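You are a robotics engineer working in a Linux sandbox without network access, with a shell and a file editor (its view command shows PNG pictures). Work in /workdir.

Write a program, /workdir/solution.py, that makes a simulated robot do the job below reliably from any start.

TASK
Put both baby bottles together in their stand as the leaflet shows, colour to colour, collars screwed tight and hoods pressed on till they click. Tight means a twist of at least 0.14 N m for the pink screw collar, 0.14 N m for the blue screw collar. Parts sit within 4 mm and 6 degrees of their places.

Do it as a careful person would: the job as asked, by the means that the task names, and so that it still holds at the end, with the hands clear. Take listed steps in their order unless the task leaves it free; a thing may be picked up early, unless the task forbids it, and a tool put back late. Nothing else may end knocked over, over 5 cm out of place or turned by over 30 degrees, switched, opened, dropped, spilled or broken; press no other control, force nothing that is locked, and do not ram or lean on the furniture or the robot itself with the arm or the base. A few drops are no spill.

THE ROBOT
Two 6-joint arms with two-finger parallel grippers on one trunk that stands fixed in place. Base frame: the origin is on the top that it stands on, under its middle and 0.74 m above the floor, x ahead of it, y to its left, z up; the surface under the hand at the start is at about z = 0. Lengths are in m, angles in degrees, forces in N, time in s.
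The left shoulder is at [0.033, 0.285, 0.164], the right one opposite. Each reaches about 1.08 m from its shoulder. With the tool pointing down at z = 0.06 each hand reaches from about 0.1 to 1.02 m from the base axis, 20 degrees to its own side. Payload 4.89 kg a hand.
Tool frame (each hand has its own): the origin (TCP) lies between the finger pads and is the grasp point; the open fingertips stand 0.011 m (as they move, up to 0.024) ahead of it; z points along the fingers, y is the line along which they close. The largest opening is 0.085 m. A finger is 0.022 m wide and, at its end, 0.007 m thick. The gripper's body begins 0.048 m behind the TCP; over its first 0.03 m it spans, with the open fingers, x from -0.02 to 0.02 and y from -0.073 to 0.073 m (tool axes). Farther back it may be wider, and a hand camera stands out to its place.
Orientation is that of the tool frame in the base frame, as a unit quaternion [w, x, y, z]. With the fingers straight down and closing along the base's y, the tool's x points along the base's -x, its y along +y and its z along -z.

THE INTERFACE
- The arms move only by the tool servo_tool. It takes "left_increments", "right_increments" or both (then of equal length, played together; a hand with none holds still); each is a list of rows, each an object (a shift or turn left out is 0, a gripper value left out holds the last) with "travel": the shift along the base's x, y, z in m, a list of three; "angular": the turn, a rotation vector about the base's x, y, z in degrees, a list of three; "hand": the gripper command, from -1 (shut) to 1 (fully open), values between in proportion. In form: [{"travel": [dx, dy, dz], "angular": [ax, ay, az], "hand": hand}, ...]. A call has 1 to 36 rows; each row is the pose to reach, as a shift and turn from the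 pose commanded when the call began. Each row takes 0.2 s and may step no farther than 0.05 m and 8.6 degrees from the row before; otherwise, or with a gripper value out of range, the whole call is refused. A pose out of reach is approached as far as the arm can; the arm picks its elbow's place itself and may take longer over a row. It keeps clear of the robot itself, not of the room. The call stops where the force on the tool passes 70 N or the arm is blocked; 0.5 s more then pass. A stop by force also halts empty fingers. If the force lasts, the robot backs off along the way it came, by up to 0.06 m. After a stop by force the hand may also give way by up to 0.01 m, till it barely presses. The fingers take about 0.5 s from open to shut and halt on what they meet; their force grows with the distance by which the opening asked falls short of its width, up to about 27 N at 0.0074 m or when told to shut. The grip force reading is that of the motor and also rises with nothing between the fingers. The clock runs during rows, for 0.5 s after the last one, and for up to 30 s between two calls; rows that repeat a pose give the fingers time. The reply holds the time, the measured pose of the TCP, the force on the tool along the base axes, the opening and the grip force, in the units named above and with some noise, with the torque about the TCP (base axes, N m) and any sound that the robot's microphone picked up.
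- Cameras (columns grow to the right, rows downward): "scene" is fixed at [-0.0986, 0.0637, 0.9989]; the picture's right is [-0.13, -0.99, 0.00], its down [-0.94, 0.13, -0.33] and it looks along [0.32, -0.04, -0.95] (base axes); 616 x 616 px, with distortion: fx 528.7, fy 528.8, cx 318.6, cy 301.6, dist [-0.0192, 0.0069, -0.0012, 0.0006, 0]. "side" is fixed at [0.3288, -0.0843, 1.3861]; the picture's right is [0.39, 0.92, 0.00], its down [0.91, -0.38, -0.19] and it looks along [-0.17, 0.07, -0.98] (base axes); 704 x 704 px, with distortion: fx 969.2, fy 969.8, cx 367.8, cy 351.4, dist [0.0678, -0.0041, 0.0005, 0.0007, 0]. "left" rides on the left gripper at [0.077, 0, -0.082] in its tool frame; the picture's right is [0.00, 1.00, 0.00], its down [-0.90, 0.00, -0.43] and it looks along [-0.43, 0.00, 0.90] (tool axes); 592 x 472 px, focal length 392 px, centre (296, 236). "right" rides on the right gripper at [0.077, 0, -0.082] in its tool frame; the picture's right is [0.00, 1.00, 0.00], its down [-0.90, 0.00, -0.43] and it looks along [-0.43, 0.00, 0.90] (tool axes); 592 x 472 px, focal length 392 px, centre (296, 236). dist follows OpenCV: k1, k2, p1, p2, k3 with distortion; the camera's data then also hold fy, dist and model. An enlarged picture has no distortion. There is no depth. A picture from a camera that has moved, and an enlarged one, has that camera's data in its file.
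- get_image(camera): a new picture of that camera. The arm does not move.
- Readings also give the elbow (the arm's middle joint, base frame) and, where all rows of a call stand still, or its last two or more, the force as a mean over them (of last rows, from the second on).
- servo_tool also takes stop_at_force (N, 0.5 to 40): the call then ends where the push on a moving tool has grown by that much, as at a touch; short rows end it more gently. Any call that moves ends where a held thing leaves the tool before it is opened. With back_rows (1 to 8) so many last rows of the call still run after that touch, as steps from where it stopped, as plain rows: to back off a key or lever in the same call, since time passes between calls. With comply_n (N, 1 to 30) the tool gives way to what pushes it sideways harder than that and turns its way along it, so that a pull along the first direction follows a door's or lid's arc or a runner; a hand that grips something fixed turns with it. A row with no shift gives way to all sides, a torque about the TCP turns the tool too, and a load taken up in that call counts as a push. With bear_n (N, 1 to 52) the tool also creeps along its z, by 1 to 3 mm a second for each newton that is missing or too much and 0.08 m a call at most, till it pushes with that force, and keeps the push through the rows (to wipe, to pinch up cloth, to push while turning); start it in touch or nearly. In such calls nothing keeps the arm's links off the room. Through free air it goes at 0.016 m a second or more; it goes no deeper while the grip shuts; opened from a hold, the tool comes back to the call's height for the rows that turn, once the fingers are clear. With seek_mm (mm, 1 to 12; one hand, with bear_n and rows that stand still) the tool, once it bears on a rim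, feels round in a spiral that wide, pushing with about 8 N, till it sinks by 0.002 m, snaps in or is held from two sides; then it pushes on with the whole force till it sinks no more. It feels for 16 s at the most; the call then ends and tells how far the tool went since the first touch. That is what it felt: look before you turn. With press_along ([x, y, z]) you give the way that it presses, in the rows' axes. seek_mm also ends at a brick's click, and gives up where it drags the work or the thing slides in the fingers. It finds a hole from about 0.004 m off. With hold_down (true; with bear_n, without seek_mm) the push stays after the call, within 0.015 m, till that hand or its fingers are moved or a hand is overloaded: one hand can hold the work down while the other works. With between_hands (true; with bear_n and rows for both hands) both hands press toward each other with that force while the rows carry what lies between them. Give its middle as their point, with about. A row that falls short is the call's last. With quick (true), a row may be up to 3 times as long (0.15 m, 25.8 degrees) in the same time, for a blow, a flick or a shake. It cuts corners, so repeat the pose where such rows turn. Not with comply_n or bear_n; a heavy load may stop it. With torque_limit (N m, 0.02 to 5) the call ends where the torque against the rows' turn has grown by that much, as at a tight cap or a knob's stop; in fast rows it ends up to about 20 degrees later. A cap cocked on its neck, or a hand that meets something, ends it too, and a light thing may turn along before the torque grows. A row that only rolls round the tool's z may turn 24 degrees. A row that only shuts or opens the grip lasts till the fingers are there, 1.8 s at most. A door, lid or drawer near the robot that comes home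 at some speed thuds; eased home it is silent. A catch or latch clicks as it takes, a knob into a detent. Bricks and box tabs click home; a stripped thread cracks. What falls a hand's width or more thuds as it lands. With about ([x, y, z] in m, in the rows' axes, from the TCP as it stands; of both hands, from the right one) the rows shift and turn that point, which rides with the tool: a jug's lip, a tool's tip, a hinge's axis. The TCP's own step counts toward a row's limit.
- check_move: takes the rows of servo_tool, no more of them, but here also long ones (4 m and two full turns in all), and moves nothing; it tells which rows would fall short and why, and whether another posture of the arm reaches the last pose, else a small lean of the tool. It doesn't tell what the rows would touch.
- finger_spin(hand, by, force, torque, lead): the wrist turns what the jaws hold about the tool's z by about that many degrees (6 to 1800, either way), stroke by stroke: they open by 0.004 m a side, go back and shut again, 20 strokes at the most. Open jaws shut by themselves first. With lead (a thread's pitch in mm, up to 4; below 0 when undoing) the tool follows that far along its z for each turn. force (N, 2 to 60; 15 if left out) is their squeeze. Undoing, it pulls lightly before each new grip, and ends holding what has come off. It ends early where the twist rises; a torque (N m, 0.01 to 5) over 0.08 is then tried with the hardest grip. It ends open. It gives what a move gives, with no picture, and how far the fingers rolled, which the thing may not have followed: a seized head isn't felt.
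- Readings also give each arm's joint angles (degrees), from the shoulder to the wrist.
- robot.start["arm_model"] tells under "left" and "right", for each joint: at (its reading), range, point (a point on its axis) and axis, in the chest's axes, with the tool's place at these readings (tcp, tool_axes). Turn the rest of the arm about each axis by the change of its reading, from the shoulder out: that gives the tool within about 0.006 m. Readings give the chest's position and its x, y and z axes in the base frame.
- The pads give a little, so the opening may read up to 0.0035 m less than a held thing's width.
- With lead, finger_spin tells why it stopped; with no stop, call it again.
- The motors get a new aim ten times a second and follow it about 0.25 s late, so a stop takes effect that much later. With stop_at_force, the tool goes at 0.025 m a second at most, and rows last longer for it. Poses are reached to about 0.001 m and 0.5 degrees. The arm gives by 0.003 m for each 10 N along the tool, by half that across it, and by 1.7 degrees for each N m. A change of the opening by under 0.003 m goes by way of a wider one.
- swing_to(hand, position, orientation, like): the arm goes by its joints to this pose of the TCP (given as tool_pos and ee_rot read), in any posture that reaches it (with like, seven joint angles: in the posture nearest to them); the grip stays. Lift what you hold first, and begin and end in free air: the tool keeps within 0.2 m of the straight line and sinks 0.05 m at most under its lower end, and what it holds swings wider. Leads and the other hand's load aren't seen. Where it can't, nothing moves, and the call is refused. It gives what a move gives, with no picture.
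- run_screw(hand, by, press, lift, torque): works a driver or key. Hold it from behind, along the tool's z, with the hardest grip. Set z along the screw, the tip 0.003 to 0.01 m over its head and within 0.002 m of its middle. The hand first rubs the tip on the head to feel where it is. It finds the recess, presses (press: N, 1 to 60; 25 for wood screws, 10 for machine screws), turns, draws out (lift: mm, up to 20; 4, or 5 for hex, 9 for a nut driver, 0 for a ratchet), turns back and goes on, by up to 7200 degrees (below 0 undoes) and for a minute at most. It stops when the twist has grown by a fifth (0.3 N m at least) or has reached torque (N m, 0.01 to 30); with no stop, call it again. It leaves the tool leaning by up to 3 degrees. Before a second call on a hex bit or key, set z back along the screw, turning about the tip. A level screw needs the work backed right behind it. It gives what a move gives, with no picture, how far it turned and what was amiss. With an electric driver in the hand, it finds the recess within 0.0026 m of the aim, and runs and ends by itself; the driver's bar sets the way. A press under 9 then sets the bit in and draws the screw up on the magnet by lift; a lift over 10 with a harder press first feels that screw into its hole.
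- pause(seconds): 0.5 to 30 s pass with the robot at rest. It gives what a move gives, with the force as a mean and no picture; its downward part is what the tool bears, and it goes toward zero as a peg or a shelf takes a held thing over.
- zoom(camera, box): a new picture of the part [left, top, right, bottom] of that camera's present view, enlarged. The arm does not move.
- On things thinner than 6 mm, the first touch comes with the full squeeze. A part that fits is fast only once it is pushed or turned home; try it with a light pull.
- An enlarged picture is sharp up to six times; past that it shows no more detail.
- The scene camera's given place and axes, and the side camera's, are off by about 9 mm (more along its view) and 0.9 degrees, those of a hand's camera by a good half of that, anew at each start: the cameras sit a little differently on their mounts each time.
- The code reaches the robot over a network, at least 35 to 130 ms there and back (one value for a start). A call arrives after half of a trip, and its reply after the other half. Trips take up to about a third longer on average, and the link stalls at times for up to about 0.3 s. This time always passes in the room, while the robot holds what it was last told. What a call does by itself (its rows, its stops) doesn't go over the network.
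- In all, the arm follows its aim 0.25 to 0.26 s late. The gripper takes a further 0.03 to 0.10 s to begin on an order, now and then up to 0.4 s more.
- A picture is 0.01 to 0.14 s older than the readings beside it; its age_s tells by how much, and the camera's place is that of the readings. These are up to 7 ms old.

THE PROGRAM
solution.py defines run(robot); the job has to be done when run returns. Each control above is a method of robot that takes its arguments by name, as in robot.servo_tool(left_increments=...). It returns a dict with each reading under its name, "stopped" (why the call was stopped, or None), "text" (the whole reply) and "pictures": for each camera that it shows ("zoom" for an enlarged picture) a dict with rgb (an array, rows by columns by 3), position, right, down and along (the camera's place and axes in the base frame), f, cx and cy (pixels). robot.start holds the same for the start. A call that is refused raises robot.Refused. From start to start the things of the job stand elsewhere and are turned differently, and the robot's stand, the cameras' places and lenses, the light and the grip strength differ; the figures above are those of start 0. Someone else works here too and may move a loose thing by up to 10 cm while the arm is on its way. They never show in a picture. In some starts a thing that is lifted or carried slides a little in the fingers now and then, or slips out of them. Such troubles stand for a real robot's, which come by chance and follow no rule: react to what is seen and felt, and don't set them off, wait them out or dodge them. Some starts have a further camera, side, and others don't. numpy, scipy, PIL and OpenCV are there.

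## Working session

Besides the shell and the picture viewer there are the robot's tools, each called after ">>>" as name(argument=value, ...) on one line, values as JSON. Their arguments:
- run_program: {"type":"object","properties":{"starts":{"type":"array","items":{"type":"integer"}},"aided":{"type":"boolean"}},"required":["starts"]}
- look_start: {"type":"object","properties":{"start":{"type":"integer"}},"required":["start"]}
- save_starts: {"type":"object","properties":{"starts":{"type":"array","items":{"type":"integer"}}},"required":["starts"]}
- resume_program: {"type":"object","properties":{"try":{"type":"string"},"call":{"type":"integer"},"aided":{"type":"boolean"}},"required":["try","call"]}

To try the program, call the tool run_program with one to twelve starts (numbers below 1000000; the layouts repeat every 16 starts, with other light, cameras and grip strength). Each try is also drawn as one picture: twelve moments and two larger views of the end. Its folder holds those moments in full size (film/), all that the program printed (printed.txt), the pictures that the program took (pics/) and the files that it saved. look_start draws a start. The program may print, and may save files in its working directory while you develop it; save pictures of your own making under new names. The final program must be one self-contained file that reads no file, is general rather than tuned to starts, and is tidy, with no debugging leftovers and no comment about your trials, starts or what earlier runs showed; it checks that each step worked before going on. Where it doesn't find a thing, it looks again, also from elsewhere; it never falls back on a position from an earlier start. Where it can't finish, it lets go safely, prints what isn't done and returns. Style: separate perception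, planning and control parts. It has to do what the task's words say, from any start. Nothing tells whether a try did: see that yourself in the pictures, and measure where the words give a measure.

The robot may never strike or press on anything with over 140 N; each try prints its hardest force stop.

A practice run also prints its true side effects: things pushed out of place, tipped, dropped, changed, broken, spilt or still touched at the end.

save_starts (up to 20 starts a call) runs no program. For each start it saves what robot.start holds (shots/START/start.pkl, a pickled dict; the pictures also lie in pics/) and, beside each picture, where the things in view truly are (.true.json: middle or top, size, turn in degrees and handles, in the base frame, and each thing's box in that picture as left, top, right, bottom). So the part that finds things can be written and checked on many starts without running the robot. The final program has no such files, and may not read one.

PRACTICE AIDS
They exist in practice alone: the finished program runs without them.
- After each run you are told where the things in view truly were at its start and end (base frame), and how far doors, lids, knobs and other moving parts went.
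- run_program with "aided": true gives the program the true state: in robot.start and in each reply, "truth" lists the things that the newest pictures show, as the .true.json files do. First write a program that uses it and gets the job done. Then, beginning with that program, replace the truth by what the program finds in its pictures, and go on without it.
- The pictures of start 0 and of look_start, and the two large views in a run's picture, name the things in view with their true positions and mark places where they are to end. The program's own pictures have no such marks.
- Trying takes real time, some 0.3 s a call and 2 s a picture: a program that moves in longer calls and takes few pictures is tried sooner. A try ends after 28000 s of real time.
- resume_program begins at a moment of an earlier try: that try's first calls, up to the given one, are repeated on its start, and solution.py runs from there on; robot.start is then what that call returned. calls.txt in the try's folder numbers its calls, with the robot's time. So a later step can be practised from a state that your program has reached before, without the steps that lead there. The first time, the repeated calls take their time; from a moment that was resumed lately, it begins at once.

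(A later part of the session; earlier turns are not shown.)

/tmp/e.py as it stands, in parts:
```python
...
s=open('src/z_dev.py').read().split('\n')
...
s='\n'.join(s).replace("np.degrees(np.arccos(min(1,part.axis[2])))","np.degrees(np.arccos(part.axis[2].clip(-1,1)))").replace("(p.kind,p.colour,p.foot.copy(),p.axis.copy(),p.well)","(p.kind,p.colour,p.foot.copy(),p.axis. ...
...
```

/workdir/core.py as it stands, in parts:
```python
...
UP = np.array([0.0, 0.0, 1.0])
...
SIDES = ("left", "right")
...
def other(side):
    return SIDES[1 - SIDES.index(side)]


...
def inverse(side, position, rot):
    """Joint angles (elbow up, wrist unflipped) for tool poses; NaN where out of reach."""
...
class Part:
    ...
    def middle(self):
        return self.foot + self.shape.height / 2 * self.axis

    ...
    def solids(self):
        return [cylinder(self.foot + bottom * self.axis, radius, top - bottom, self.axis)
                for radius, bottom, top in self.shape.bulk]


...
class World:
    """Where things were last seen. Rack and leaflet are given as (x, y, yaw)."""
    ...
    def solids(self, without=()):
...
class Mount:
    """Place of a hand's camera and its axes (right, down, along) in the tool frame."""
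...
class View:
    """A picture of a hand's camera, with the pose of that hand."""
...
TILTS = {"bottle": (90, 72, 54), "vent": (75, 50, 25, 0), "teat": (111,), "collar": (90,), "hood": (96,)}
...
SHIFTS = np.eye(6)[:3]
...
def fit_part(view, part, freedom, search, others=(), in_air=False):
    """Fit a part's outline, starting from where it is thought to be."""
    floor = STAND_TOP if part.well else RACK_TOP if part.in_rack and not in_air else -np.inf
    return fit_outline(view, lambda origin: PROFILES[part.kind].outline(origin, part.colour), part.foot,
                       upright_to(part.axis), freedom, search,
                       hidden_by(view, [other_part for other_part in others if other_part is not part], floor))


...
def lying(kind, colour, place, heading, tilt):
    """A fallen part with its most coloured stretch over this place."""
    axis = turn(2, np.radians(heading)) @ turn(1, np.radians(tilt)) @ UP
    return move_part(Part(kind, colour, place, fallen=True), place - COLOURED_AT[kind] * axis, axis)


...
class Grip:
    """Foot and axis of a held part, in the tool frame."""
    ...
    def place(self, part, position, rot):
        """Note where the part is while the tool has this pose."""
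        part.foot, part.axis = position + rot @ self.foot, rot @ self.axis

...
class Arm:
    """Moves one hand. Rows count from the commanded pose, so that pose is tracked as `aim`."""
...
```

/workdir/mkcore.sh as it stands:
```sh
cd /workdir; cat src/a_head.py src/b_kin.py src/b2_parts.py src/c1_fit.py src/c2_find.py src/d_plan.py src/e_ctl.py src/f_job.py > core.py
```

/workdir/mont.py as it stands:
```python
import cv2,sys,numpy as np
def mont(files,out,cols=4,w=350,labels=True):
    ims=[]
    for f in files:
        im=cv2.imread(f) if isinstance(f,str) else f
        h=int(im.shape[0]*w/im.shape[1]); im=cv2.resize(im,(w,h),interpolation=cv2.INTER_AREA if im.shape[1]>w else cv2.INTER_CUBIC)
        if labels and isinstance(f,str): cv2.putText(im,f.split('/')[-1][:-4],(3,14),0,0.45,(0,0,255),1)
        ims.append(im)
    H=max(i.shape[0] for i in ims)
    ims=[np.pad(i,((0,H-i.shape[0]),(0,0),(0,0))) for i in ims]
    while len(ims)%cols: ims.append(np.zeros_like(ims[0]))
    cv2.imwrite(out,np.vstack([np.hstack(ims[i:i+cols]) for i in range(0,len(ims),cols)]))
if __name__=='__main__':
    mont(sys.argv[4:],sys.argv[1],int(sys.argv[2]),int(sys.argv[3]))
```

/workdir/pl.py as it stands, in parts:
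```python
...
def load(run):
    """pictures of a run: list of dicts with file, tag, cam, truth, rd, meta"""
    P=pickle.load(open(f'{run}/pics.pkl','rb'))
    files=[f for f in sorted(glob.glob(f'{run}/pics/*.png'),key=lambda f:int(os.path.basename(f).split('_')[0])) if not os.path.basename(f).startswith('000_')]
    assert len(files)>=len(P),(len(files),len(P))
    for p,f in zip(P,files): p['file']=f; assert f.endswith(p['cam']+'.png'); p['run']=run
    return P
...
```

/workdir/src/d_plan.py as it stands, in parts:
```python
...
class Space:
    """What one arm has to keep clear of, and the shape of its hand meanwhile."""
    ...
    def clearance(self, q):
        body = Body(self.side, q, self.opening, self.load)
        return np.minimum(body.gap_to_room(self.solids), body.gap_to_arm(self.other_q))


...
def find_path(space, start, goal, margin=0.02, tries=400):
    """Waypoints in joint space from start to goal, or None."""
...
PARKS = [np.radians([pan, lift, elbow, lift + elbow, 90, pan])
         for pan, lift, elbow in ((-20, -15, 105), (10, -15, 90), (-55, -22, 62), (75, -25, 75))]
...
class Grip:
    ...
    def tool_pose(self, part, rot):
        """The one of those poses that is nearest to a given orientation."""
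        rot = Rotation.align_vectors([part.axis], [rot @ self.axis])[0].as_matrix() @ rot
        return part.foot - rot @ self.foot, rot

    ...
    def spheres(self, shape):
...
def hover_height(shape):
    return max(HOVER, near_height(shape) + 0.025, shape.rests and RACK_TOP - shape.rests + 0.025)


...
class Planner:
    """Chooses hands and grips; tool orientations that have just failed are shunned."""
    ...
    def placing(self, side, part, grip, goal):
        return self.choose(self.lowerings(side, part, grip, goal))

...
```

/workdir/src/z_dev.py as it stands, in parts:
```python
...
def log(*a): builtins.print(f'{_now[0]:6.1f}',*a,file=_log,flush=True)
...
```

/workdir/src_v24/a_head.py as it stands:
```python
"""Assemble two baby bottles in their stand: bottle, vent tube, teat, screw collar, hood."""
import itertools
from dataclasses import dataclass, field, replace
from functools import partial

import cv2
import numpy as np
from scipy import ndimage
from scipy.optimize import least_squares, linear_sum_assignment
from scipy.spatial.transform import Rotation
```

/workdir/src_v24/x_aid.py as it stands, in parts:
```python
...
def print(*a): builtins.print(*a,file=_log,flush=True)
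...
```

```bash
cd /workdir; cat src/c1_fit.py
```

```text
# ======================================================================================
# Perception: pictures and outlines
# ======================================================================================
# Each colour is bounded by lines a * red + b * yellow >= least in the plane of chroma().
COLOUR_RANGES = {"pink": ((1, -1, 0.12), (0, -1, -0.16)), "blue": ((-1, -1, 0.16), (0, -1, 0.02)),
                 "green": ((-1, 0, 0.2), (0, 1, 0.05)), "yellow": ((-1, 1, 0.19), (1, 0, -0.05)),
                 "pale": ((0, -1, -0.16),)}
GLOSSY_RIM = 0.004  # this far in from its outline, a part mirrors the table more than it shows its own colour


@dataclass
class Mount:
    """Place of a hand's camera and its axes (right, down, along) in the tool frame."""
    place: np.ndarray
    axes: np.ndarray

    def shifted(self, change):
        return Mount(self.place + change[:3], Rotation.from_rotvec(change[3:]).as_matrix() @ self.axes)


def chroma(rgb):
    """Red over green and green over blue as logarithms, which light and shade hardly change."""
    logs = np.log(rgb.astype(np.float32) + 10)
    return logs[..., :2] - logs[..., 1:]


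def ramp(value, low, high):
    return np.clip((value - low) / (high - low), 0, 1)


def tint(likeness):
    return ramp(likeness, -0.04, 0.05)


def finger_hulls(opening):
    """Corners of convex pieces that cover the fingers, in the tool frame."""
    half, tip = opening / 2, finger_reach(opening)

    def corners(x, ys, zs):
        return list(itertools.product((-x, x), ys, zs))

    joint = corners(0.014, (half + 0.004, half + 0.034), (tip - 0.04, tip - 0.06))
    pieces = [corners(0.0115, (half - 0.0005, half + 0.008), (tip + 0.0005, tip - 0.039)),
              corners(0.008, (half + 0.01,), (tip - 0.006,)) + joint,
              corners(0.02, (0.012, 0.06 + 0.2 * opening), (-0.065,)) + joint]
    return [np.array(piece) * (1, sign, 1) for piece in pieces for sign in (-1, 1)]


class View:
    """A picture of a hand's camera, with the pose of that hand."""

    def __init__(self, picture, position, rot, opening, mount):
        self.rgb = cv2.GaussianBlur(np.asarray(picture["rgb"]), (0, 0), 0.6)
        self.f, self.centre = picture["f"], np.array([picture["cx"], picture["cy"]]) - 0.5
        self.position, self.rot, self.opening = position, rot, opening
        self.cast = np.zeros(2)
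        self.place_camera(mount)

    def place_camera(self, mount):
        self.origin, self.axes = self.position + self.rot @ mount.place, self.rot @ mount.axes
        self.free = np.zeros(self.rgb.shape[:2], np.uint8)
        self.free[3:-3, 3:-3] = 1
        for hull in finger_hulls(self.opening):
            pixels = self.project(self.position + hull @ self.rot.T).round().astype(np.int32)
            cv2.fillConvexPoly(self.free, cv2.convexHull(pixels), 0)
        self.free = cv2.erode(self.free, np.ones((5, 5), np.uint8))

    def depth(self, points):
        return (points - self.origin) @ self.axes[:, 2]

    def project(self, points):
        local = (points - self.origin) @ self.axes
        return self.centre + self.f * local[..., :2] / np.maximum(local[..., 2:], 0.005)

    def cell(self, points):
        """Column and row of the pixel nearest to each point."""
        limit = np.array(self.free.shape[::-1]) - 1
        return np.moveaxis(np.clip(self.project(points), 0, limit).round().astype(int), -1, 0)

    def shows(self, points):
        """Which points lie in the picture and are not hidden by the fingers."""
        column, row = self.cell(points)
        return (self.free[row, column] > 0) & (self.depth(points) > 0.02)

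    def sample(self, pixels):
        return cv2.remap(self.rgb, pixels.astype(np.float32), None, cv2.INTER_LINEAR,
                         borderMode=cv2.BORDER_REPLICATE).astype(np.float32)

    def likeness(self, rgb, colour):
        """How far each pixel lies inside a colour's range (below 0: outside); "pale" is all that is not wood."""
        red, yellow = np.moveaxis(chroma(rgb) - self.cast, -1, 0)
        return np.min([a * red + b * yellow - least for a, b, least in COLOUR_RANGES[colour]], 0)


@dataclass
class Outline:
    """Points where a thing's edge should show, each with the outward normal of its plane of sight."""
    points: np.ndarray
    normals: np.ndarray
    colours: np.ndarray

    def only(self, keep):
        return Outline(self.points[keep], self.normals[keep], self.colours[keep])


def sight_normals(points, tangents, outward, origin):
    normals = np.cross(tangents, points - origin)
    normals /= np.linalg.norm(normals, axis=-1, keepdims=True) + 1e-12
    return normals * np.sign(np.sum(normals * outward, -1, keepdims=True))


class Lathe:
    """A body of revolution from corners (radius, height); above clear_from it is transparent."""

    def __init__(self, corners, clear_from=np.inf):
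        corners = np.array(corners, float)
        self.corners = np.vstack([(0, corners[0, 1]), corners, (0, corners[-1, 1])])
        self.clear_from = clear_from
        sides = np.diff(self.corners, axis=0)
        self.lengths = np.linalg.norm(sides, axis=1)
        self.tangents = sides / self.lengths[:, None]
        self.normals = self.tangents[:, ::-1] * (1, -1)

    def radius_at(self, height):
        return np.interp(height, self.corners[:, 1] + 1e-9 * np.arange(len(self.corners)), self.corners[:, 0])

    def pierced(self, points, origin, front_only=False):
        """Which lines of sight from the origin through these points, in the body's frame, pass through it."""
        rays = origin - points
        rays /= np.linalg.norm(rays, axis=-1, keepdims=True)
        near = np.geomspace(0.001, 0.15, 24)
        levels = (self.corners[:, 1] + [[-1e-4], [1e-4]]).ravel()
        steps = np.hstack([(levels - points[:, 2:]) / (rays[:, 2:] + 1e-9), np.tile([*near, *-near], (len(points), 1))])
        path = points[:, None] + (np.maximum(steps, 0) if front_only else steps)[..., None] * rays[:, None]
        return np.any(np.hypot(path[..., 0], path[..., 1]) < self.radius_at(path[..., 2]) - 0.00015, 1)

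    def outline(self, origin, colour, spacing=0.0018):
        """The outline in the body's own frame, as seen from the origin."""
        distance, bearing = np.hypot(*origin[:2]) + 1e-9, np.arctan2(origin[1], origin[0])
        across, up = self.normals.T
        offset = across * self.corners[1:, 0] + up * (self.corners[1:, 1] - origin[2])
        rows = []
        for i, (radius, height) in enumerate(self.corners[1:-1]):
            angles = np.linspace(-np.pi, np.pi, int(2 * np.pi * radius / spacing), endpoint=False)
            below, above = (across[j] * distance * np.cos(angles) > offset[j] for j in (i, i + 1))
            if height == self.clear_from:
                rows += [(radius, height, angle, 0, 0, 0, 1) for angle in angles[below]]
            elif self.normals[i] @ self.tangents[i + 1] < 0:
                rows += [(radius, height, angle, 0, 0, *(self.normals[i] + self.normals[i + 1]))
                         for angle in angles[below != above]]
        for i in np.nonzero(np.abs(offset) < np.abs(across) * distance)[0]:
            angle, count = np.arccos(offset[i] / (across[i] * distance)), int(self.lengths[i] / spacing) + 1
            for t, sign in itertools.product((np.arange(count) + 0.5) / count * self.lengths[i], (-1, 1)):
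                rows.append((*(self.corners[i] + t * self.tangents[i]), sign * angle, *self.tangents[i], *self.normals[i]))
        rows = np.array(rows)
        spokes = turn(2, bearing + rows[:, 2])[:, :, 0]
        points, tangents, outward = (rows[:, [i]] * spokes + rows[:, [i + 1]] * UP for i in (0, 3, 5))
        tangents = np.where(tangents.any(1, keepdims=True), tangents, np.cross(UP, spokes))
        outline = Outline(points, sight_normals(points, tangents, outward, origin),
                          np.where(points[:, 2] > self.clear_from, "pale", colour))
        seam = points[:, 2] == self.clear_from
        return outline.only(np.where(seam, ~self.pierced(points, origin, True), ~self.pierced(points, origin)))


@dataclass
class Sighting:
    """A pose fitted to a picture."""
    foot: np.ndarray
    frame: np.ndarray
    seen: float = 0.0        # the share of the outline that is in sight
    score: float = 0.0       # the share of that which the picture bears out
    coloured: float = 0.0    # the same for its coloured stretches alone
    edges: np.ndarray = None

    @property
    def axis(self):
        return self.frame[:, 2]

    @property
    def weight(self):
        return self.score * min(1.0, self.seen / 0.6)


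def edge_evidence(view, outline, reach):
    """Search lines across the outline: how edge-like each step along them is, and where exactly."""
    pixels = view.project(outline.points)
    across = outline.normals @ view.axes[:, :2]
    gain = 1 / np.linalg.norm(across, axis=1)
    across *= gain[:, None]
    gain *= view.f / view.depth(outline.points)
    lines = pixels[:, None] + np.arange(-reach - 4.5, reach + 5)[:, None] * across[:, None]
    rgb, deeper = view.sample(lines), view.sample(lines - (GLOSSY_RIM * gain[:, None] * across)[:, None])
    like, like_deeper = np.zeros((2, *rgb.shape[:2]))
    for colour in set(outline.colours):
        group = outline.colours == colour
        like[group], like_deeper[group] = view.likeness(rgb[group], colour), view.likeness(deeper[group], colour)

    def at(values, offset):
        first = int(offset + 4.5)
        return values[:, first:first + 2 * reach + 1]

    jump = at(rgb, 1.5) - at(rgb, -1.5)
    before, here, after = (np.maximum(np.sum(jump * (at(rgb, t + 0.5) - at(rgb, t - 0.5)), -1), 0) for t in (-1, 0, 1))
    peak = np.clip((after - before) / (2 * np.maximum(2 * here - before - after, 1e-3)), -1, 1)
    sharp = np.where(np.abs(peak) < 0.75, 1.0, 0.6) * np.tanh(np.linalg.norm(jump, axis=-1) / 10)
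    inside = tint(np.maximum.reduce([at(like, t) for t in (-1.5, -2.5, -4.5)] + [at(like_deeper, -1.5)]))
    fall = np.tanh(np.maximum(at(like, -1.5) + at(like, -2.5) - at(like, 1.5) - at(like, 2.5), 0) / 0.16)
    evidence = sharp * inside * (0.3 + 0.7 * fall * (1 - 0.6 * tint(at(like, 2.5))))
    offsets = np.arange(-reach, reach + 1) + peak
    return pixels, across, gain, evidence, offsets


def best_shift(across, evidence, reach):
    """Offsets along the search lines that the best shift of the whole outline in the picture gives."""
    steps = np.arange(-reach, reach + 1, 1 + reach // 16)
    shifts = np.stack(np.meshgrid(steps, steps), -1).reshape(-1, 2)
    shifts = shifts[np.linalg.norm(shifts, axis=1) <= reach]
    tolerant = ndimage.gaussian_filter1d(evidence, 1 + reach / 20, axis=1)
    offsets = shifts @ across.T
    totals = tolerant[np.arange(len(across)), np.round(offsets).astype(int) + reach].sum(1)
    return offsets[np.argmax(totals * (1 - 0.15 * np.sum(shifts ** 2, 1) / reach ** 2))]


def fit_outline(view, outline_of, foot, frame, freedom, search, hidden=None):
    """Move a body until its outline lies on the picture's edges.

    outline_of(origin) gives the outline in the body's frame. Each row of freedom is a motion (shift, then
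    turn about the foot) of the size that is to be expected; search is how far off the guess may be.
    """
    amounts = np.zeros(len(freedom))
    sighting = Sighting(foot, frame)
    for stage, window in enumerate((8.0, 4.0, 2.0, 1.0)):
        whole = outline_of((view.origin - sighting.foot) @ sighting.frame)
        outline = Outline(sighting.foot + whole.points @ sighting.frame.T, whole.normals @ sighting.frame.T, whole.colours)
        outline = outline.only(view.shows(outline.points))
        if hidden and len(outline.points):
            outline = outline.only(~hidden(outline.points))
        if len(outline.points) < 12:
            return Sighting(foot, frame)
        wide = 0 if stage else int(np.clip(search * view.f / view.depth(foot), 3, 60))
        reach = max(wide, int(2 * window) + 1)
        pixels, across, gain, evidence, offsets = edge_evidence(view, outline, reach)
        expected = best_shift(across, evidence, reach) if wide else np.zeros(len(pixels))
        lever = np.cross(outline.points - sighting.foot, outline.normals)
        slopes = gain[:, None] * np.hstack([outline.normals, lever]) @ freedom.T
        lines = np.arange(len(pixels))
        for _ in range(4):
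            weights = evidence / (1 + ((offsets - expected[:, None]) / window) ** 2) ** 2
            chosen = np.argmax(weights, 1)
            weight, found = weights[lines, chosen], offsets[lines, chosen]
            weighted = slopes.T * weight ** 2 / window ** 2
            step = np.linalg.solve(weighted @ slopes + np.eye(len(amounts)), weighted @ found - amounts)
            expected = slopes @ step
        amounts += step
        motion = amounts @ freedom
        good = (evidence[lines, chosen] > 0.5) & (np.abs(found - expected) < 1.5)
        borne = evidence[lines, chosen] * ramp(np.abs(found - expected), 2.5, 1.0)
        coloured = borne[outline.colours != "pale"]
        sighting = Sighting(foot + motion[:3], Rotation.from_rotvec(motion[3:]).as_matrix() @ frame,
                            len(pixels) / len(whole.points), borne.mean(), coloured.sum() / max(len(coloured), 8),
                            (pixels + found[:, None] * across)[good])
    return sighting
```

```bash
cd /workdir; for s in 17 20 22 24 26; do echo "== $s"; grep -B11 -m1 "cannot be made" runs/028_start$s/log.txt | cut -c1-170; done; for s in 19 25; do echo "== $s"; grep -B8 -m1 "vent slipped" runs/028_start$s/log.txt | cut -c1-190; done
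```

```text
== 17
 327.8 stock True 6 [('green vent*', 'err [-0.1  0.  -0.1] tilt 74.8(75)')] 10
 327.8 TAKE 140 green vent* [239.9 122.   14.9] right to blue [ 129.4 -116.2] lean 40 tool 36 merit 6.1
 368.1    locate 40 green vent True 0.87/0.88 [260.3  87.3   4. ] err [-0.3  0.2  0.2] tilt 74.5(75)
 369.9    locate 41 green vent True 0.80/0.88 [260.5  87.4   4. ] err [-0.1  0.3  0. ] tilt 74.7(75)
 376.1    hand 42 0.73 [ 0.4  0.3 -0.1] err [-0.1 -0.4 -0.5] tilt 74.9(75) w 16.6
 380.5    hand 43 0.78 [ 0.1 -0.  -0.1] err [-0.4 -0.3  0.7] tilt 0.3(1) w 16.6
 380.5    target 0.00/0.00 [0. 0.]
 381.7    hand 44 0.77 [-0.   0.   0.1] err [-0.2 -0.1  0.2] tilt 0.3(0) w 16.6
 381.7    target 0.00/0.00 [0. 0.]
 382.9    hand 45 0.81 [0.  0.  0.1] err [ 0.2  0.3 -0.1] tilt 0.4(0) w 16.6
 382.9    target 0.00/0.00 [0. 0.]
 382.9 TROUBLE 157 the green vent and its place cannot be made out
== 20
 486.4    lower 4 [ -2.5 273.  -53.6] True [ 0.9 -0.4  0.1]
 489.4 TAKE 176 green vent* [128.4 179.9  14.8] right to blue [152.  -61.5] lean 40 tool 39 merit -1.9
 515.8    locate 47 green vent True 0.83/0.88 [108.1 144.7   4. ] err [0.9 0.2 0.6] tilt 75.3(76)
 518.4    locate 48 green vent True 0.79/0.92 [107.7 144.4   5.2] err [0.7 0.  1.1] tilt 76.4(76)
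 524.5    hand 49 0.72 [-2.   2.2  3. ] err [ 0.2 -0.3 -1.6] tilt 76.1(76) w 16.7
 528.1    hand 50 0.74 [ 0.2  0.3 -0.8] err [ 0.8  0.6 -0.3] tilt 0.1(1) w 16.7
 528.1    target 0.00/0.00 [0. 0.]
 529.2    hand 51 0.76 [ 0.1  0.1 -0.7] err [-0.3 -0.   0.9] tilt 0.5(1) w 16.7
 529.2    target 0.00/0.00 [0. 0.]
 530.3    hand 52 0.77 [ 0.  -0.  -0.1] err [-0.4  0.5  0.1] tilt 0.2(0) w 16.7
 530.3    target 0.00/0.00 [0. 0.]
 530.3 TROUBLE 195 the green vent and its place cannot be made out
== 22
 409.1    lower 4 [127.1 374.9 -53.9] True [0.1 0.1 1.3]
 412.1 TAKE 169 green vent* [276.8 380.   14.8] left to pink [187.1  -0.5] lean 40 tool 35 merit 12.0
 421.2    locate 52 green vent True 0.84/0.96 [234.8 381.6   4. ] err [0.3 0.1 1. ] tilt 74.8(76)
 422.9    locate 53 green vent True 0.76/0.89 [234.4 381.    4.4] err [ 0.  -0.4  0.7] tilt 75.7(76)
 429.3    hand 54 0.77 [-0.6  1.8  2. ] err [-1.   0.5 -2.8] tilt 76.2(76) w 16.9
 433.6    hand 55 0.78 [ 0.1  0.1 -0.2] err [ 1.3 -2.  -0.6] tilt 0.6(0) w 16.9
 433.6    target 0.00/0.00 [0. 0.]
 434.7    hand 56 0.81 [ 0.  0. -0.] err [ 0.8 -1.3 -1.3] tilt 0.2(1) w 16.9
 434.7    target 0.00/0.00 [0. 0.]
 435.9    hand 57 0.79 [-0.   0.   0.1] err [ 1.2 -2.2 -0.7] tilt 0.1(1) w 16.9
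 435.9    target 0.00/0.00 [0. 0.]
 435.9 TROUBLE 185 the green vent and its place cannot be made out
== 24
 293.8 stock True 6 [('green vent*', 'err [-0.2 -0.5 -0.1] tilt 74.9(75)')] 10
 293.8 TAKE 132 green vent* [311.8 329.5  14.9] right to pink [200.8  -2.6] lean -40 tool 38 merit 2.2
 335.2    locate 40 green vent True 0.96/1.00 [341.4 357.7   4. ] err [-0.1 -0.1 -0.1] tilt 75.0(75)
 337.0    locate 41 green vent True 0.98/0.83 [341.5 358.    4. ] err [-0.1  0.2 -0.3] tilt 75.2(75)
 343.2    hand 42 0.98 [ 0.3  0.2 -0.3] err [-0.2 -0.1 -0.5] tilt 75.2(75) w 16.8
 347.1    hand 43 0.98 [-0.4 -0.2  0.2] err [-0.1  0.1 -0.4] tilt 0.2(0) w 16.8
 347.1    target 0.00/0.00 [0. 0.]
 348.3    hand 44 1.00 [ 0.1  0.  -0.1] err [ 0.3  0.7 -0.2] tilt 0.1(0) w 16.8
 348.3    target 0.00/0.00 [0. 0.]
 349.4    hand 45 1.00 [ 0.   0.1 -0.1] err [ 0.3 -0.1  0. ] tilt 0.3(0) w 16.8
 349.4    target 0.00/0.00 [0. 0.]
 349.4 TROUBLE 149 the green vent and its place cannot be made out
== 26
 516.0 stock True 12 [('green vent*', 'err [-1.7 -0.4 -0.2] tilt 75.1(75)')] 10
 516.0 TAKE 223 green vent* [566.3 411.6  14.8] left to pink [158.7  -6.2] lean -40 tool 35 merit 11.6
 549.8    locate 72 green vent True 0.89/1.00 [607.3 420.7   4. ] err [-0.1 -0.4  0.1] tilt 74.6(75)
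 551.6    locate 73 green vent True 1.00/0.83 [607.6 419.9   4. ] err [-0.  -0.8 -0.3] tilt 75.2(75)
 557.6    hand 74 1.00 [-2.1 -0.3 -0.3] err [-0.4  0.1 -0.2] tilt 75.4(75) w 16.8
 563.3    hand 75 1.00 [-0.2  0.1 -0.1] err [ 0.5  0.1 -0.2] tilt 0.1(0) w 16.8
 563.3    target 0.00/0.00 [0. 0.]
 564.3    hand 76 0.97 [-0.  -0.2  0.1] err [-0.4  0.3 -0.3] tilt 0.1(0) w 16.8
 564.3    target 0.00/0.00 [0. 0.]
 565.4    hand 77 0.97 [ 0.3  0.3 -0.3] err [0.4 0.3 1. ] tilt 0.0(0) w 16.8
 565.4    target 0.00/0.00 [0. 0.]
 565.4 TROUBLE 239 the green vent and its place cannot be made out
== 19
 423.9    hand 52 0.82 [ 0.3 -0.3  0.6] err [-0.3 -0.5 -0.2] tilt 75.3(76) w 16.7
 435.9    lower 4 [195.8 536.5 -57.5] True [ 0.  -0.2  1.8]
 438.9 TAKE 178 green vent* [336.8 420.   14.8] left to blue [ 176.  -110.4] lean 40 tool 35 merit 12.0
 448.0    locate 53 green vent True 0.81/0.97 [295.5 419.7   4. ] err [-0.1  0.7  1. ] tilt 74.7(76)
 449.7    locate 54 green vent True 0.73/0.93 [294.8 420.1   4.8] err [-0.6  0.8  0.9] tilt 76.1(76)
 455.8    hand 55 0.79 [-1.4 -0.5  2.3] err [-0.5  0.2 -1.8] tilt 76.0(76) w 16.6
 457.9   # 189 heard: thud / stopped in row 7 (left hand): the held thing left the tool; the commanded pose is now the measured one
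 457.9   JUMP 189 green vent tube [0.336, 0.416, 0.11] -> [0.311, 0.367, 0.015] tilt 75 hand dist 0.20
 457.9 TROUBLE 189 the green vent slipped out of the fingers
== 25
 383.1    locate 41 green vent True 0.74/1.00 [337.7 317.4   4. ] err [-0.  -0.1 -0.4] tilt 75.4(75)
 389.1    hand 42 0.84 [-0.4  0.1  0.3] err [-0.7  0.1 -0.2] tilt 75.3(75) w 16.5
 403.2    lower 4 [214.2 322.4 -56.6] True [ 0.1  0.5 -0.4]
 406.2 TAKE 148 green vent* [296.8 400.   14.8] left to pink [121.6  81.5] lean 40 tool 39 merit 9.5
 421.1    locate 43 green vent True 0.82/0.88 [256.3 400.1   4. ] err [-0.2 -0.4 -0.1] tilt 74.9(76)
 422.7    locate 44 green vent True 0.79/0.91 [255.6 399.6   4.9] err [-0.7 -0.6 -0.1] tilt 76.2(76)
 428.8   # 157 stopped in row 6 (left hand): the held thing left the tool; the commanded pose is now the measured one
 428.8   JUMP 157 green vent tube [0.296, 0.4, 0.022] -> [0.289, 0.405, 0.015] tilt 75 hand dist 0.13
 428.8 TROUBLE 157 the green vent slipped out of the fingers
```

```bash
cd /workdir; ls runs/028_start17/pics | sed -n 40,50p; f(){ ls runs/028_start$1/pics/*.png | sed -n "$(( $2 + 1 ))p"; }; python3 - <<'E'
import pickle,glob
for s,i in((17,43),(17,44),(24,43),(26,75),(22,55),(20,50)):
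    P=pickle.load(open(f'runs/028_start{s}/pics.pkl','rb')); F=sorted(glob.glob(f'runs/028_start{s}/pics/*.png'))
    print(s,i,len(P),len(F),P[i]['cam'],P[i]['n'],F[i],F[i+1])
E
```

```text
067_left.png
069_left.json
069_left.png
072_left.json
072_left.png
077_right.json
077_right.png
079_right.json
079_right.png
081_right.json
081_right.png
17 43 127 131 right 153 runs/028_start17/pics/166_right.png runs/028_start17/pics/171_right.png
17 44 127 131 right 155 runs/028_start17/pics/171_right.png runs/028_start17/pics/173_right.png
24 43 144 148 right 145 runs/028_start24/pics/160_right.png runs/028_start24/pics/165_right.png
26 75 151 155 left 235 runs/028_start26/pics/255_right.png runs/028_start26/pics/259_left.png
22 55 139 143 left 181 runs/028_start22/pics/193_left.png runs/028_start22/pics/201_left.png
20 50 164 168 right 191 runs/028_start20/pics/203_left.png runs/028_start20/pics/214_right.png
```

```bash
cd /workdir; cat > st.py <<'E'
"""rebuild the job's state at a logged picture"""
from core import *
import pickle,glob,json
np.set_printoptions(precision=4,suppress=True,linewidth=200)
def picfile(run,i):
    F=[f for f in sorted(glob.glob(f'runs/{run}/pics/*.png')) if not f.split('/')[-1].startswith('000_')]
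    F.sort(key=lambda f:int(f.split('/')[-1].split('_')[0])); return F[i]
class A:
    def __init__(s,side,rd):
        s.side=side; s.readings=rd
    read=Arm.read; position=Arm.position; rot=Arm.rot; joints=Arm.joints; width=Arm.width
def state(run,i):
    p=pickle.load(open(f'runs/{run}/pics.pkl','rb'))[i]; S=p['state']
    W=World(S['wells'],[Part(*a) for a in S['parts']],S['rack'],S['leaflet']); arms={s:A(s,p['rd']) for s in SIDES}
    pic=dict(p['meta'][p['cam']]); pic['rgb']=cv2.cvtColor(cv2.imread(picfile(run,i)),cv2.COLOR_BGR2RGB); a=arms[p['cam']]
    v=View(pic,a.position,a.rot,a.width,Mount(*S['mount'])); v.cast=S['cast']
    load=S['load'] and (W.parts[S['load'][0]],Grip(*S['load'][1:]))
    return W,arms,v,load,p
E
sh mkcore.sh; python3 - <<'E'
from st import *
fs=[]
for s,i in((17,43),(17,44),(24,43),(26,75),(22,55),(20,50)):
    fs.append(picfile(f'028_start{s}',i))
    W,arms,v,load,p=state(f'028_start{s}',i)
    b=[q for q in W.parts if q.well][0]; load[1].place(load[0],v.position,v.rot)
    r=fit_part(v,b,SHIFTS[:2]*0.005,0.01,W.parts); print(s,i,fs[-1],'%.2f/%.2f'%(r.score,r.seen),(r.foot-b.foot)*1000,(b.foot-W.wells[b.well])*1000)
import os; os.system('python3 mont.py view/a.png 3 480 '+' '.join(fs))
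E
```

```text
17 43 runs/028_start17/pics/180_right.png 0.70/0.19 [0.6211 0.8617 0.    ] [ 0.0842 -1.3377  9.4856]
17 44 runs/028_start17/pics/182_right.png 0.81/0.07 [-0.2949  1.0858  0.    ] [ 0.0842 -1.3377  9.4856]
24 43 runs/028_start24/pics/175_right.png 0.00/0.00 [0. 0. 0.] [1.5461 0.598  9.7829]
26 75 runs/028_start26/pics/268_left.png 0.00/0.00 [0. 0. 0.] [-0.0122  0.8352  9.9535]
22 55 runs/028_start22/pics/211_left.png 0.66/0.25 [-0.1571 -1.2438  0.    ] [1.0946 0.4956 9.4419]
20 50 runs/028_start20/pics/224_right.png 0.76/0.20 [0.4549 0.6721 0.    ] [-0.5545 -0.7211  9.528 ]
```

View /workdir/view/a.png

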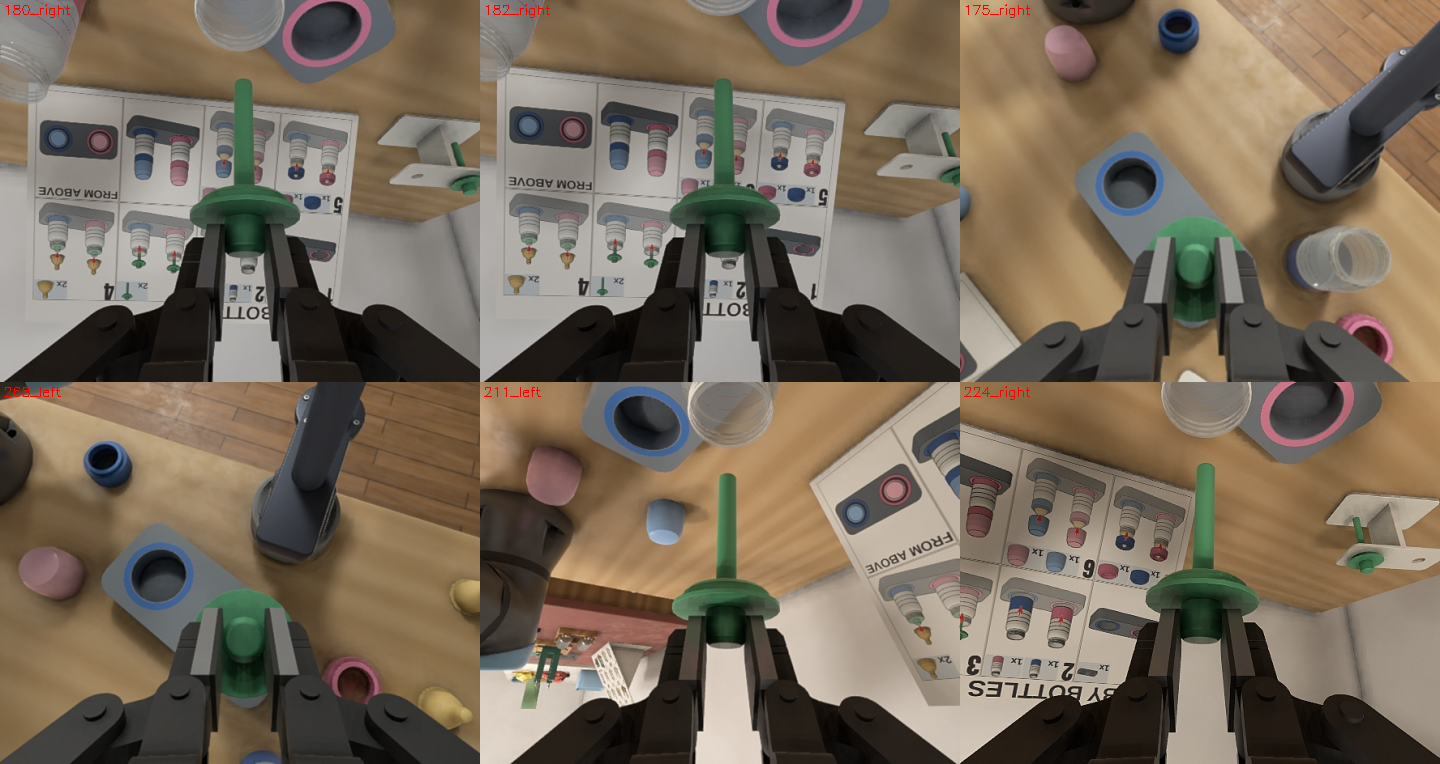

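```bash
cd /workdir; cat > t2.py <<'E'
from st import *
import sys,time
for s,i,rest in((16,12,None),(18,12,None),(24,119,None)):
    W,arms,v,load,p=state(f'028_start{s}',i); part,grip=load; side=p['cam']
    L=open(f'runs/028_start{s}/log.txt').read()
    C=pickle.load(open(f'runs/028_start{s}/calls.pkl','rb'))
    sp=Space(side,W.solids([part]),arms[other(side)].joints,arms[side].width,grip.spheres(part.shape))
    print(s,side,'start gap',sp.clearance(arms[side].joints),np.degrees(arms[side].joints),arms[side].position)
    xy={16:(223.5,-304.9),18:(303.7,-232.5),24:(129.2,271.1)}[s]
    PL=Planner(W,arms)
    for h in range(0,360,30):
        g=lying(part.kind,part.colour,np.zeros(3),h,TILTS[part.kind][0]-20*(part.kind=='teat')); g.foot=g.foot+np.r_[np.array(xy)/1000-g.middle[:2],0.004 if part.kind=='bottle' else 0.02]
        m=PL.placing(side,part,grip,g)
        if not m: continue
        pos,rot=m.grip.tool_pose(g,m.rot); q=inverse(side,pos+hover_height(part.shape)*UP,rot)
        sp=Space(side,W.solids([part]),m.park,arms[side].width,grip.spheres(part.shape)); sp0=replace(sp,load=None)
        t=time.time(); path=np.all(np.isfinite(q)) and find_path(sp,arms[side].joints,q,0.012)
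        print('  ',h,np.degrees(q).round(),'gap',sp.clearance(q).round(4),sp0.clearance(q).round(4),'path',path and len(path),'%.1fs'%(time.time()-t))
E
python3 t2.py
```

```text
16 right start gap 0.05972849781304725 [ 28.6   2.3 113.8  66.7  98.5  -7.5] [ 0.2346 -0.2131  0.1841]
   0 [ -9. -10. 133.  82.  88. 167.] gap -0.0021 0.0562 path None 0.0s
   60 [ 31.  -8. 133.  92. 116. 162.] gap 0.0461 0.0748 path 2 0.0s
   90 [ 38. -13. 138.  97. 120. 136.] gap 0.0631 0.0828 path 2 0.0s
   120 [ 45. -19. 144. 104. 126. 108.] gap 0.0713 0.0713 path 2 0.0s
   300 [ -28.  -17.  139.   78.   83. -143.] gap -0.0301 0.0094 path None 0.0s
   330 [ -14.  -13.  135.   81.   87. -162.] gap -0.0139 0.0555 path None 0.0s
18 left start gap 0.06521118645114796 [ 41.4  16.8 117.  157.2  44.5 -58.7] [ 0.2814 -0.1837  0.1836]
   60 [ 44.  26. 114. 170.  56. 106.] gap 0.0483 0.0525 path 2 0.0s
   90 [ 51.  24. 117. 179.  72. 143.] gap 0.061 0.061 path 2 0.0s
   150 [  70.   30.  105.  163.  121. -151.] gap 0.0323 0.0726 path 3 0.0s
   180 [  73.   33.   94.  141.  128. -112.] gap 0.0278 0.0856 path 3 0.0s
   210 [ 74.  38.  81. 117. 131. -72.] gap 0.0335 0.0594 path 3 0.0s
   240 [ 70.  53.  46.  71. 119. -42.] gap 0.0254 0.0254 path 3 0.2s
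   270 [ 69.  61.  32.  58. 118.  -5.] gap 0.0164 0.0164 path None 3.9s
24 right start gap 0.03606080062988637 [51.1 40.2 79.1 98.3 43.5 61.9] [0.227  0.2798 0.1056]
   0 [  59.   39.   72.   88.   56. -128.] gap -0.036 0.0116 path None 0.0s
   30 [  64.   53.   45.   62.   68. -153.] gap 0.0339 0.0339 path 2 0.0s
   60 [ 64.  60.  34.  50.  65. 162.] gap 0.0311 0.0311 path 2 0.0s
   180 [ 89.  34.  92. 137. 131.  88.] gap 0.007 0.007 path 4 0.1s
   210 [ 88.  32.  98. 147. 129.  48.] gap 0.0258 0.0258 path 3 0.0s
   300 [ 59.  24. 112. 159.  55. -54.] gap 0.035 0.0604 path 2 0.0s
```

```bash
cd /workdir; grep -A8 -m1 "TOPPLED pink hood" runs/028_start20/log.txt | cut -c1-200;  grep -B12 -m1 "TOPPLED pink hood" runs/028_start20/log.txt | cut -c1-200; cat > t3.py <<'E'
from st import *
import sys,time
P=pickle.load(open('runs/028_start20/pics.pkl','rb'))
i=max(j for j,p in enumerate(P) if p['state'] and p['n']<381); j=min(j for j,p in enumerate(P) if p['n']>=378)
W,arms,v,load,p=state('028_start20',i); arms={s:A(s,P[j]['rd']) for s in SIDES}
W.parts.remove(load[0])
for s in SIDES:
    sp=Space(s,W.solids(),arms[other(s)].joints,arms[s].width)
    print(s,np.degrees(arms[s].joints).round(),arms[s].position,sp.clearance(arms[s].joints),sp.clearance(np.array(PARKS)))
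    for k in PARKS:
      for m in (0.025,0.012,0.006):
        t=time.time(); path=find_path(sp,arms[s].joints,k,m); print('   ',m,path and len(path),'%.1f'%(time.time()-t),end='')
      print()
print(picfile('028_start20',j),P[j]['cam'])
E
python3 t3.py
```

```text
1116.3 TOPPLED pink hood [ 172.9 -346.7   30.7] [ 0.8702 -0.4814 -0.1045]
1116.3 TROUBLE 376 toppled
1119.7 TROUBLE 381 no clear path for the right arm
1119.7 TROUBLE 381 no clear path for the left arm
1138.5 TROUBLE 385 not found hood
1141.7 TROUBLE 390 no clear path for the right arm
1141.7 TROUBLE 390 no clear path for the left arm
1163.5 TROUBLE 394 not found hood
1166.7 TROUBLE 399 no clear path for the right arm
 996.9 TAKE 352 pink hood [ 171.8 -332.6   25.5] left to lying [ 151.4 -293.1] lean 40 tool 40 merit -7.0
1031.8 TROUBLE 354 no clear path for the left arm
1054.9 TAKE 358 pink hood [ 171.8 -332.6   25.5] left to lying [ 172.9 -346.7] lean -50 tool 50 merit -14.5
1089.2    locate 109 pink hood True 0.98/1.00 [ 171.3 -332.2    0. ] err [-0.7 -0.2 -0.5] tilt 0.0(0)
1090.5    locate 110 pink hood True 0.98/1.00 [ 171.6 -332.2    0. ] err [-0.4 -0.2 -0.5] tilt 0.0(0)
1098.2    hand 111 0.79 [ 0.7 -0.4  0.7] err [-0.3 -0.5 -0.7] tilt 0.8(1) w 54.0
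1112.1   # 372 left hand out of reach, approached as far as the arm can: row 15 (row 15: the arm would meet the robot's body; short by 0.004 m and 0.0 degrees)
1113.0   # 373 left hand out of reach, approached as far as the arm can: row 1 (row 1: the arm would meet the robot's body; short by 0.003 m and 0.0 degrees)
1113.0    lower 4 [  21.7 -284.7  -19.3] True [-0.5 -0.4  0.2]
1115.5   # 375 left hand out of reach, approached as far as the arm can: row 4 (row 4: the arm would meet the other arm; short by 0.017 m and 0.0 degrees)
1115.5   JUMP 375 pink bottle hood [0.176, -0.322, 0.027] -> [0.195, -0.279, 0.027] tilt 97 hand dist 0.13
1116.3   # 376 left hand out of reach, approached as far as the arm can: row 1 (row 1: the arm would meet the other arm; short by 0.017 m and 0.0 degrees)
1116.3 TOPPLED pink hood [ 172.9 -346.7   30.7] [ 0.8702 -0.4814 -0.1045]
left [  62.   67.   19.   47.   59. -161.] [ 0.1738 -0.3469  0.135 ] -0.004525426296922819 [0.0619 0.0544 0.0307 0.0184]
    0.025 None 6.4    0.012 None 6.7    0.006 None 6.9
    0.025 None 6.5    0.012 None 6.4    0.006 None 6.7
    0.025 None 6.3    0.012 None 8.4    0.006 None 9.3
    0.025 None 7.2    0.012 None 8.8    0.006 6 6.0
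right [ 10. -15.  90.  75.  90.  10.] [ 0.4004 -0.2243  0.434 ] 0.002849225752111514 [-0.0212  0.0031 -0.0788  0.0057]
    0.025 None 0.0    0.012 None 0.0    0.006 None 0.0
    0.025 2 0.0    0.012 2 0.0    0.006 2 0.0
    0.025 None 0.0    0.012 None 0.0    0.006 None 0.0
    0.025 None 0.6    0.012 None 0.6    0.006 None 0.6
runs/028_start20/pics/422_side.png side
```

```bash
cd /workdir; grep -v "^.......calibrate" runs/028_start21/log.txt | cut -c1-190 | head -75
```

```text
  53.2 stock True 6 [] 10
  53.2 TAKE 29 pink bottle [ 217.8 -185.6   61. ] right to lying [ 245.6 -161.4] lean 60 tool 60 merit 2.1
  75.2    locate 10 pink bottle False 0.48/0.38 [ 217.8 -185.6    0. ] err [-0.2  0.4  0. ] tilt 0.0(0)
  75.2 TROUBLE 33 the pink bottle is no longer where it was
 108.6 stock True 6 [] 10
 108.6 TAKE 53 pink bottle [ 218.1 -186.1   61. ] right to lying [ 229.1 -227.7] lean 60 tool 60 merit -1.3
 143.6    locate 19 pink bottle False 0.48/0.39 [ 218.1 -186.1    0. ] err [ 0.1 -0.1  0. ] tilt 0.0(0)
 143.6 TROUBLE 56 the pink bottle is no longer where it was
 177.2 stock True 6 [] 10
 177.2 TAKE 76 pink bottle [ 218.3 -185.9   61. ] right to lying [ 295.5 -213.1] lean 60 tool 60 merit -1.1
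 212.1    locate 28 pink bottle False 0.48/0.39 [ 218.3 -185.9    0. ] err [0.3 0.1 0. ] tilt 0.0(0)
 212.1 TROUBLE 79 the pink bottle is no longer where it was
 272.9 stock True 12 [] 10
 272.9 GIVE UP bottle
 272.9 TAKE 115 blue hood [ 253.3 -289.    25.5] right to lying [ 215.1 -305.9] lean -60 tool 60 merit -4.8
 309.1    locate 43 blue hood True 0.60/0.90 [ 252.9 -288.8    0. ] err [-0.1  0.2 -0.5] tilt 0.0(0)
 310.3    locate 44 blue hood True 0.55/0.95 [ 253.2 -288.9    0. ] err [ 0.2  0.1 -0.5] tilt 0.0(0)
 318.3    hand 45 0.52 [4.  0.2 3. ] err [-0.1  0.3  1.6] tilt 7.7(1) w 53.7
 330.0    lower 4 [ 217.6 -301.6   35.1] True [ 0.1 -0.1  0.2]
 332.7   JUMP 129 blue bottle hood [0.226, -0.303, 0.028] -> [0.19, -0.368, 0.028] tilt 112 hand dist 0.11
 332.7 TOPPLED blue hood [ 215.1 -305.9   30.7] [ 0.6512 -0.7517 -0.1045]
 332.7 TROUBLE 129 toppled
 333.8   JUMP 132 blue bottle hood [0.191, -0.373, 0.028] -> [0.2, -0.397, 0.028] tilt 112 hand dist 0.13
 365.5 stock True 6 [('blue hood*', 'err [ 0.2  0.5 -0.4] tilt 112.5(112)')] 10
 365.5 TAKE 149 blue hood* [ 200.2 -397.5   27.6] right to upright [ 240. -380.] lean -70 tool 42 merit 8.2
 405.2    locate 54 blue hood True 0.53/1.00 [ 180.1 -410.6   36.9] err [ 0.3 -0.2 -0.6] tilt 111.7(112)
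 406.4    locate 55 blue hood True 0.54/1.00 [ 179.3 -411.1   37. ] err [-0.8 -0.3 -0.6] tilt 111.9(112)
 414.0    hand 56 0.31 [ 1.1 -0.2  0.6] err [-1.1 -0.4 -0.5] tilt 112.4(112) w 54.6
 421.5   # 162 stopped in row 9 (right hand): the held thing left the tool; the commanded pose is now the measured one
 421.5   JUMP 162 blue bottle hood [0.232, -0.376, 0.109] -> [0.151, -0.499, 0.026] tilt 97 hand dist 0.16
 421.5    lower 4 [ 239.6 -378.5   89.9] True [ 0.3 -0.1 -0.6]
 421.5 TROUBLE 162 the blue hood slipped out of the fingers
 453.6 stock False 6 [('blue hood', 'err [-75.2 628.5  -0.5] tilt 0.0(97)')] 9
 511.0 stock False 12 [] 9
 579.9 stock True 18 [('blue hood*', 'err [ 0.2 -0.6  0.7] tilt 96.0(97)')] 10
 579.9 TAKE 217 blue hood* [ 151.2 -499.6   26.7] right to lying [ 260.2 -419.6] lean 110 tool 32 merit -10.9
 613.9    locate 77 blue hood True 0.88/1.00 [ 136.8 -521.4   29.7] err [-0.4 -1.2  0.6] tilt 97.0(97)
 615.1    locate 78 blue hood True 0.76/1.00 [ 136.2 -521.2   28.9] err [-0.5 -1.2  0.8] tilt 94.8(97)
 616.9   # 223 right hand out of reach, approached as far as the arm can: row 6 (row 6: the arm would meet the robot's body; short by 0.005 m and 0.0 degrees)
 617.7   # 224 right hand out of reach, approached as far as the arm can: row 1 (row 1: the arm would meet the robot's body; short by 0.004 m and 0.0 degrees)
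 617.7 TROUBLE 224 the fingers did not get to the blue hood
 677.5 stock False 12 [] 9
 746.4 stock True 18 [('blue hood*', 'err [-0.7  0.   0.7] tilt 95.8(97)')] 10
 746.4 TAKE 279 blue hood* [ 150.3 -499.    26.7]
 746.4 TROUBLE 279 no way to grasp the blue hood
 874.2 stock True 18 [('blue hood*', 'err [-0.1  0.   0.6] tilt 96.3(97)')] 10
 874.2 GIVE UP hood
 874.2 TAKE 333 yellow teat [170.8 319.7  23.5] left to lying [179.2 338.1] lean 50 tool 50 merit 5.2
 909.6    locate 119 yellow teat True 0.73/0.74 [169.3 318.7   0. ] err [-0.7 -0.3 -0.5] tilt 0.0(0)
 912.0    locate 120 yellow teat True 0.73/1.00 [169.9 319.4   0. ] err [-0.1  0.4 -0.5] tilt 0.0(0)
 918.8    hand 121 0.70 [1.1 1.  1.2] err [ 0.3  1.4 -0.7] tilt 0.8(1) w 12.6
 932.2    lower 4 [164.9 310.5  50.4] False [ 0.1 -0.5  0.5]
 935.1 TOPPLED yellow teat [179.2 338.1  41.5] [-0.5258 -0.8504 -0.0175]
 935.1 TROUBLE 350 toppled
 970.2 stock False 6 [('yellow teat*', 'err [-0.3  0.3  1.3] tilt 110.1(110)')] 9
1027.5 stock False 12 [('yellow teat*', 'err [-0.3  0.3  1.4] tilt 109.9(110)')] 9
1096.5 stock True 18 [('yellow teat*', 'err [-0.7  0.5  1. ] tilt 110.6(110)'), ('blue hood*', 'err [0.2 0.3 0.7] tilt 96.1(97)')] 10
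1096.5 TAKE 405 yellow teat* [164.3 326.5  13. ] right to upright [380. 360.] lean -80 tool 32 merit -7.1
1140.0    locate 142 yellow teat True 0.61/1.00 [176.7 344.4  21.7] err [-0.5  0.2  1.1] tilt 111.3(110)
1141.2    locate 143 yellow teat True 0.58/1.00 [177.1 344.3  21.4] err [-0.2 -0.1  1.6] tilt 109.4(110)
1142.5   # 413 right hand out of reach, approached as far as the arm can: row 3 (row 3: the arm would meet the robot's body; short by 0.004 m and 0.0 degrees)
1143.2   # 414 right hand out of reach, approached as far as the arm can: row 1 (row 1: the arm would meet the robot's body; short by 0.004 m and 0.0 degrees)
1143.2 TROUBLE 414 the fingers did not get to the yellow teat
1179.1 stock False 6 [('yellow teat*', 'err [-0.4  0.5  1.2] tilt 110.3(110)'), ('blue hood', 'err [-76.4 628.1  -0.5] tilt 0.0(97)')] 9
1236.5 stock False 12 [('yellow teat*', 'err [-0.8  0.3  1.3] tilt 110.0(110)')] 9
1305.7 stock True 18 [('yellow teat*', 'err [-0.9  0.4  1. ] tilt 110.8(110)'), ('blue hood*', 'err [-0.  -0.2  0.7] tilt 96.0(97)')] 10
1305.7 TAKE 470 yellow teat* [164.1 326.4  13. ] right to upright [380. 360.] lean 80 tool 32 merit -8.8
1349.6    locate 164 yellow teat True 0.79/1.00 [177.  344.9  21.4] err [-0.2  0.4  1.5] tilt 109.7(110)
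1350.8    locate 165 yellow teat True 0.75/1.00 [177.  345.   21.4] err [-0.2  0.5  1.6] tilt 109.4(110)
1352.2   # 478 right hand out of reach, approached as far as the arm can: row 4 (row 4: the arm would meet the robot's body; short by 0.007 m and 0.0 degrees)
1353.0   # 479 right hand out of reach, approached as far as the arm can: row 1 (row 1: the arm would meet the robot's body; short by 0.004 m and 0.0 degrees)
1353.0 TROUBLE 479 the fingers did not get to the yellow teat
1417.6 stock False 12 [('yellow teat*', 'err [-0.2 -0.   1.4] tilt 109.8(110)')] 9
1486.5 stock True 18 [('yellow teat*', 'err [-0.5  0.8  1. ] tilt 110.7(110)'), ('blue hood*', 'err [ 0.2 -0.   0.7] tilt 95.8(97)')] 10
1486.5 TAKE 535 yellow teat* [164.5 326.8  13. ] right to upright [380. 360.] lean -80 tool 32 merit -17.3
```

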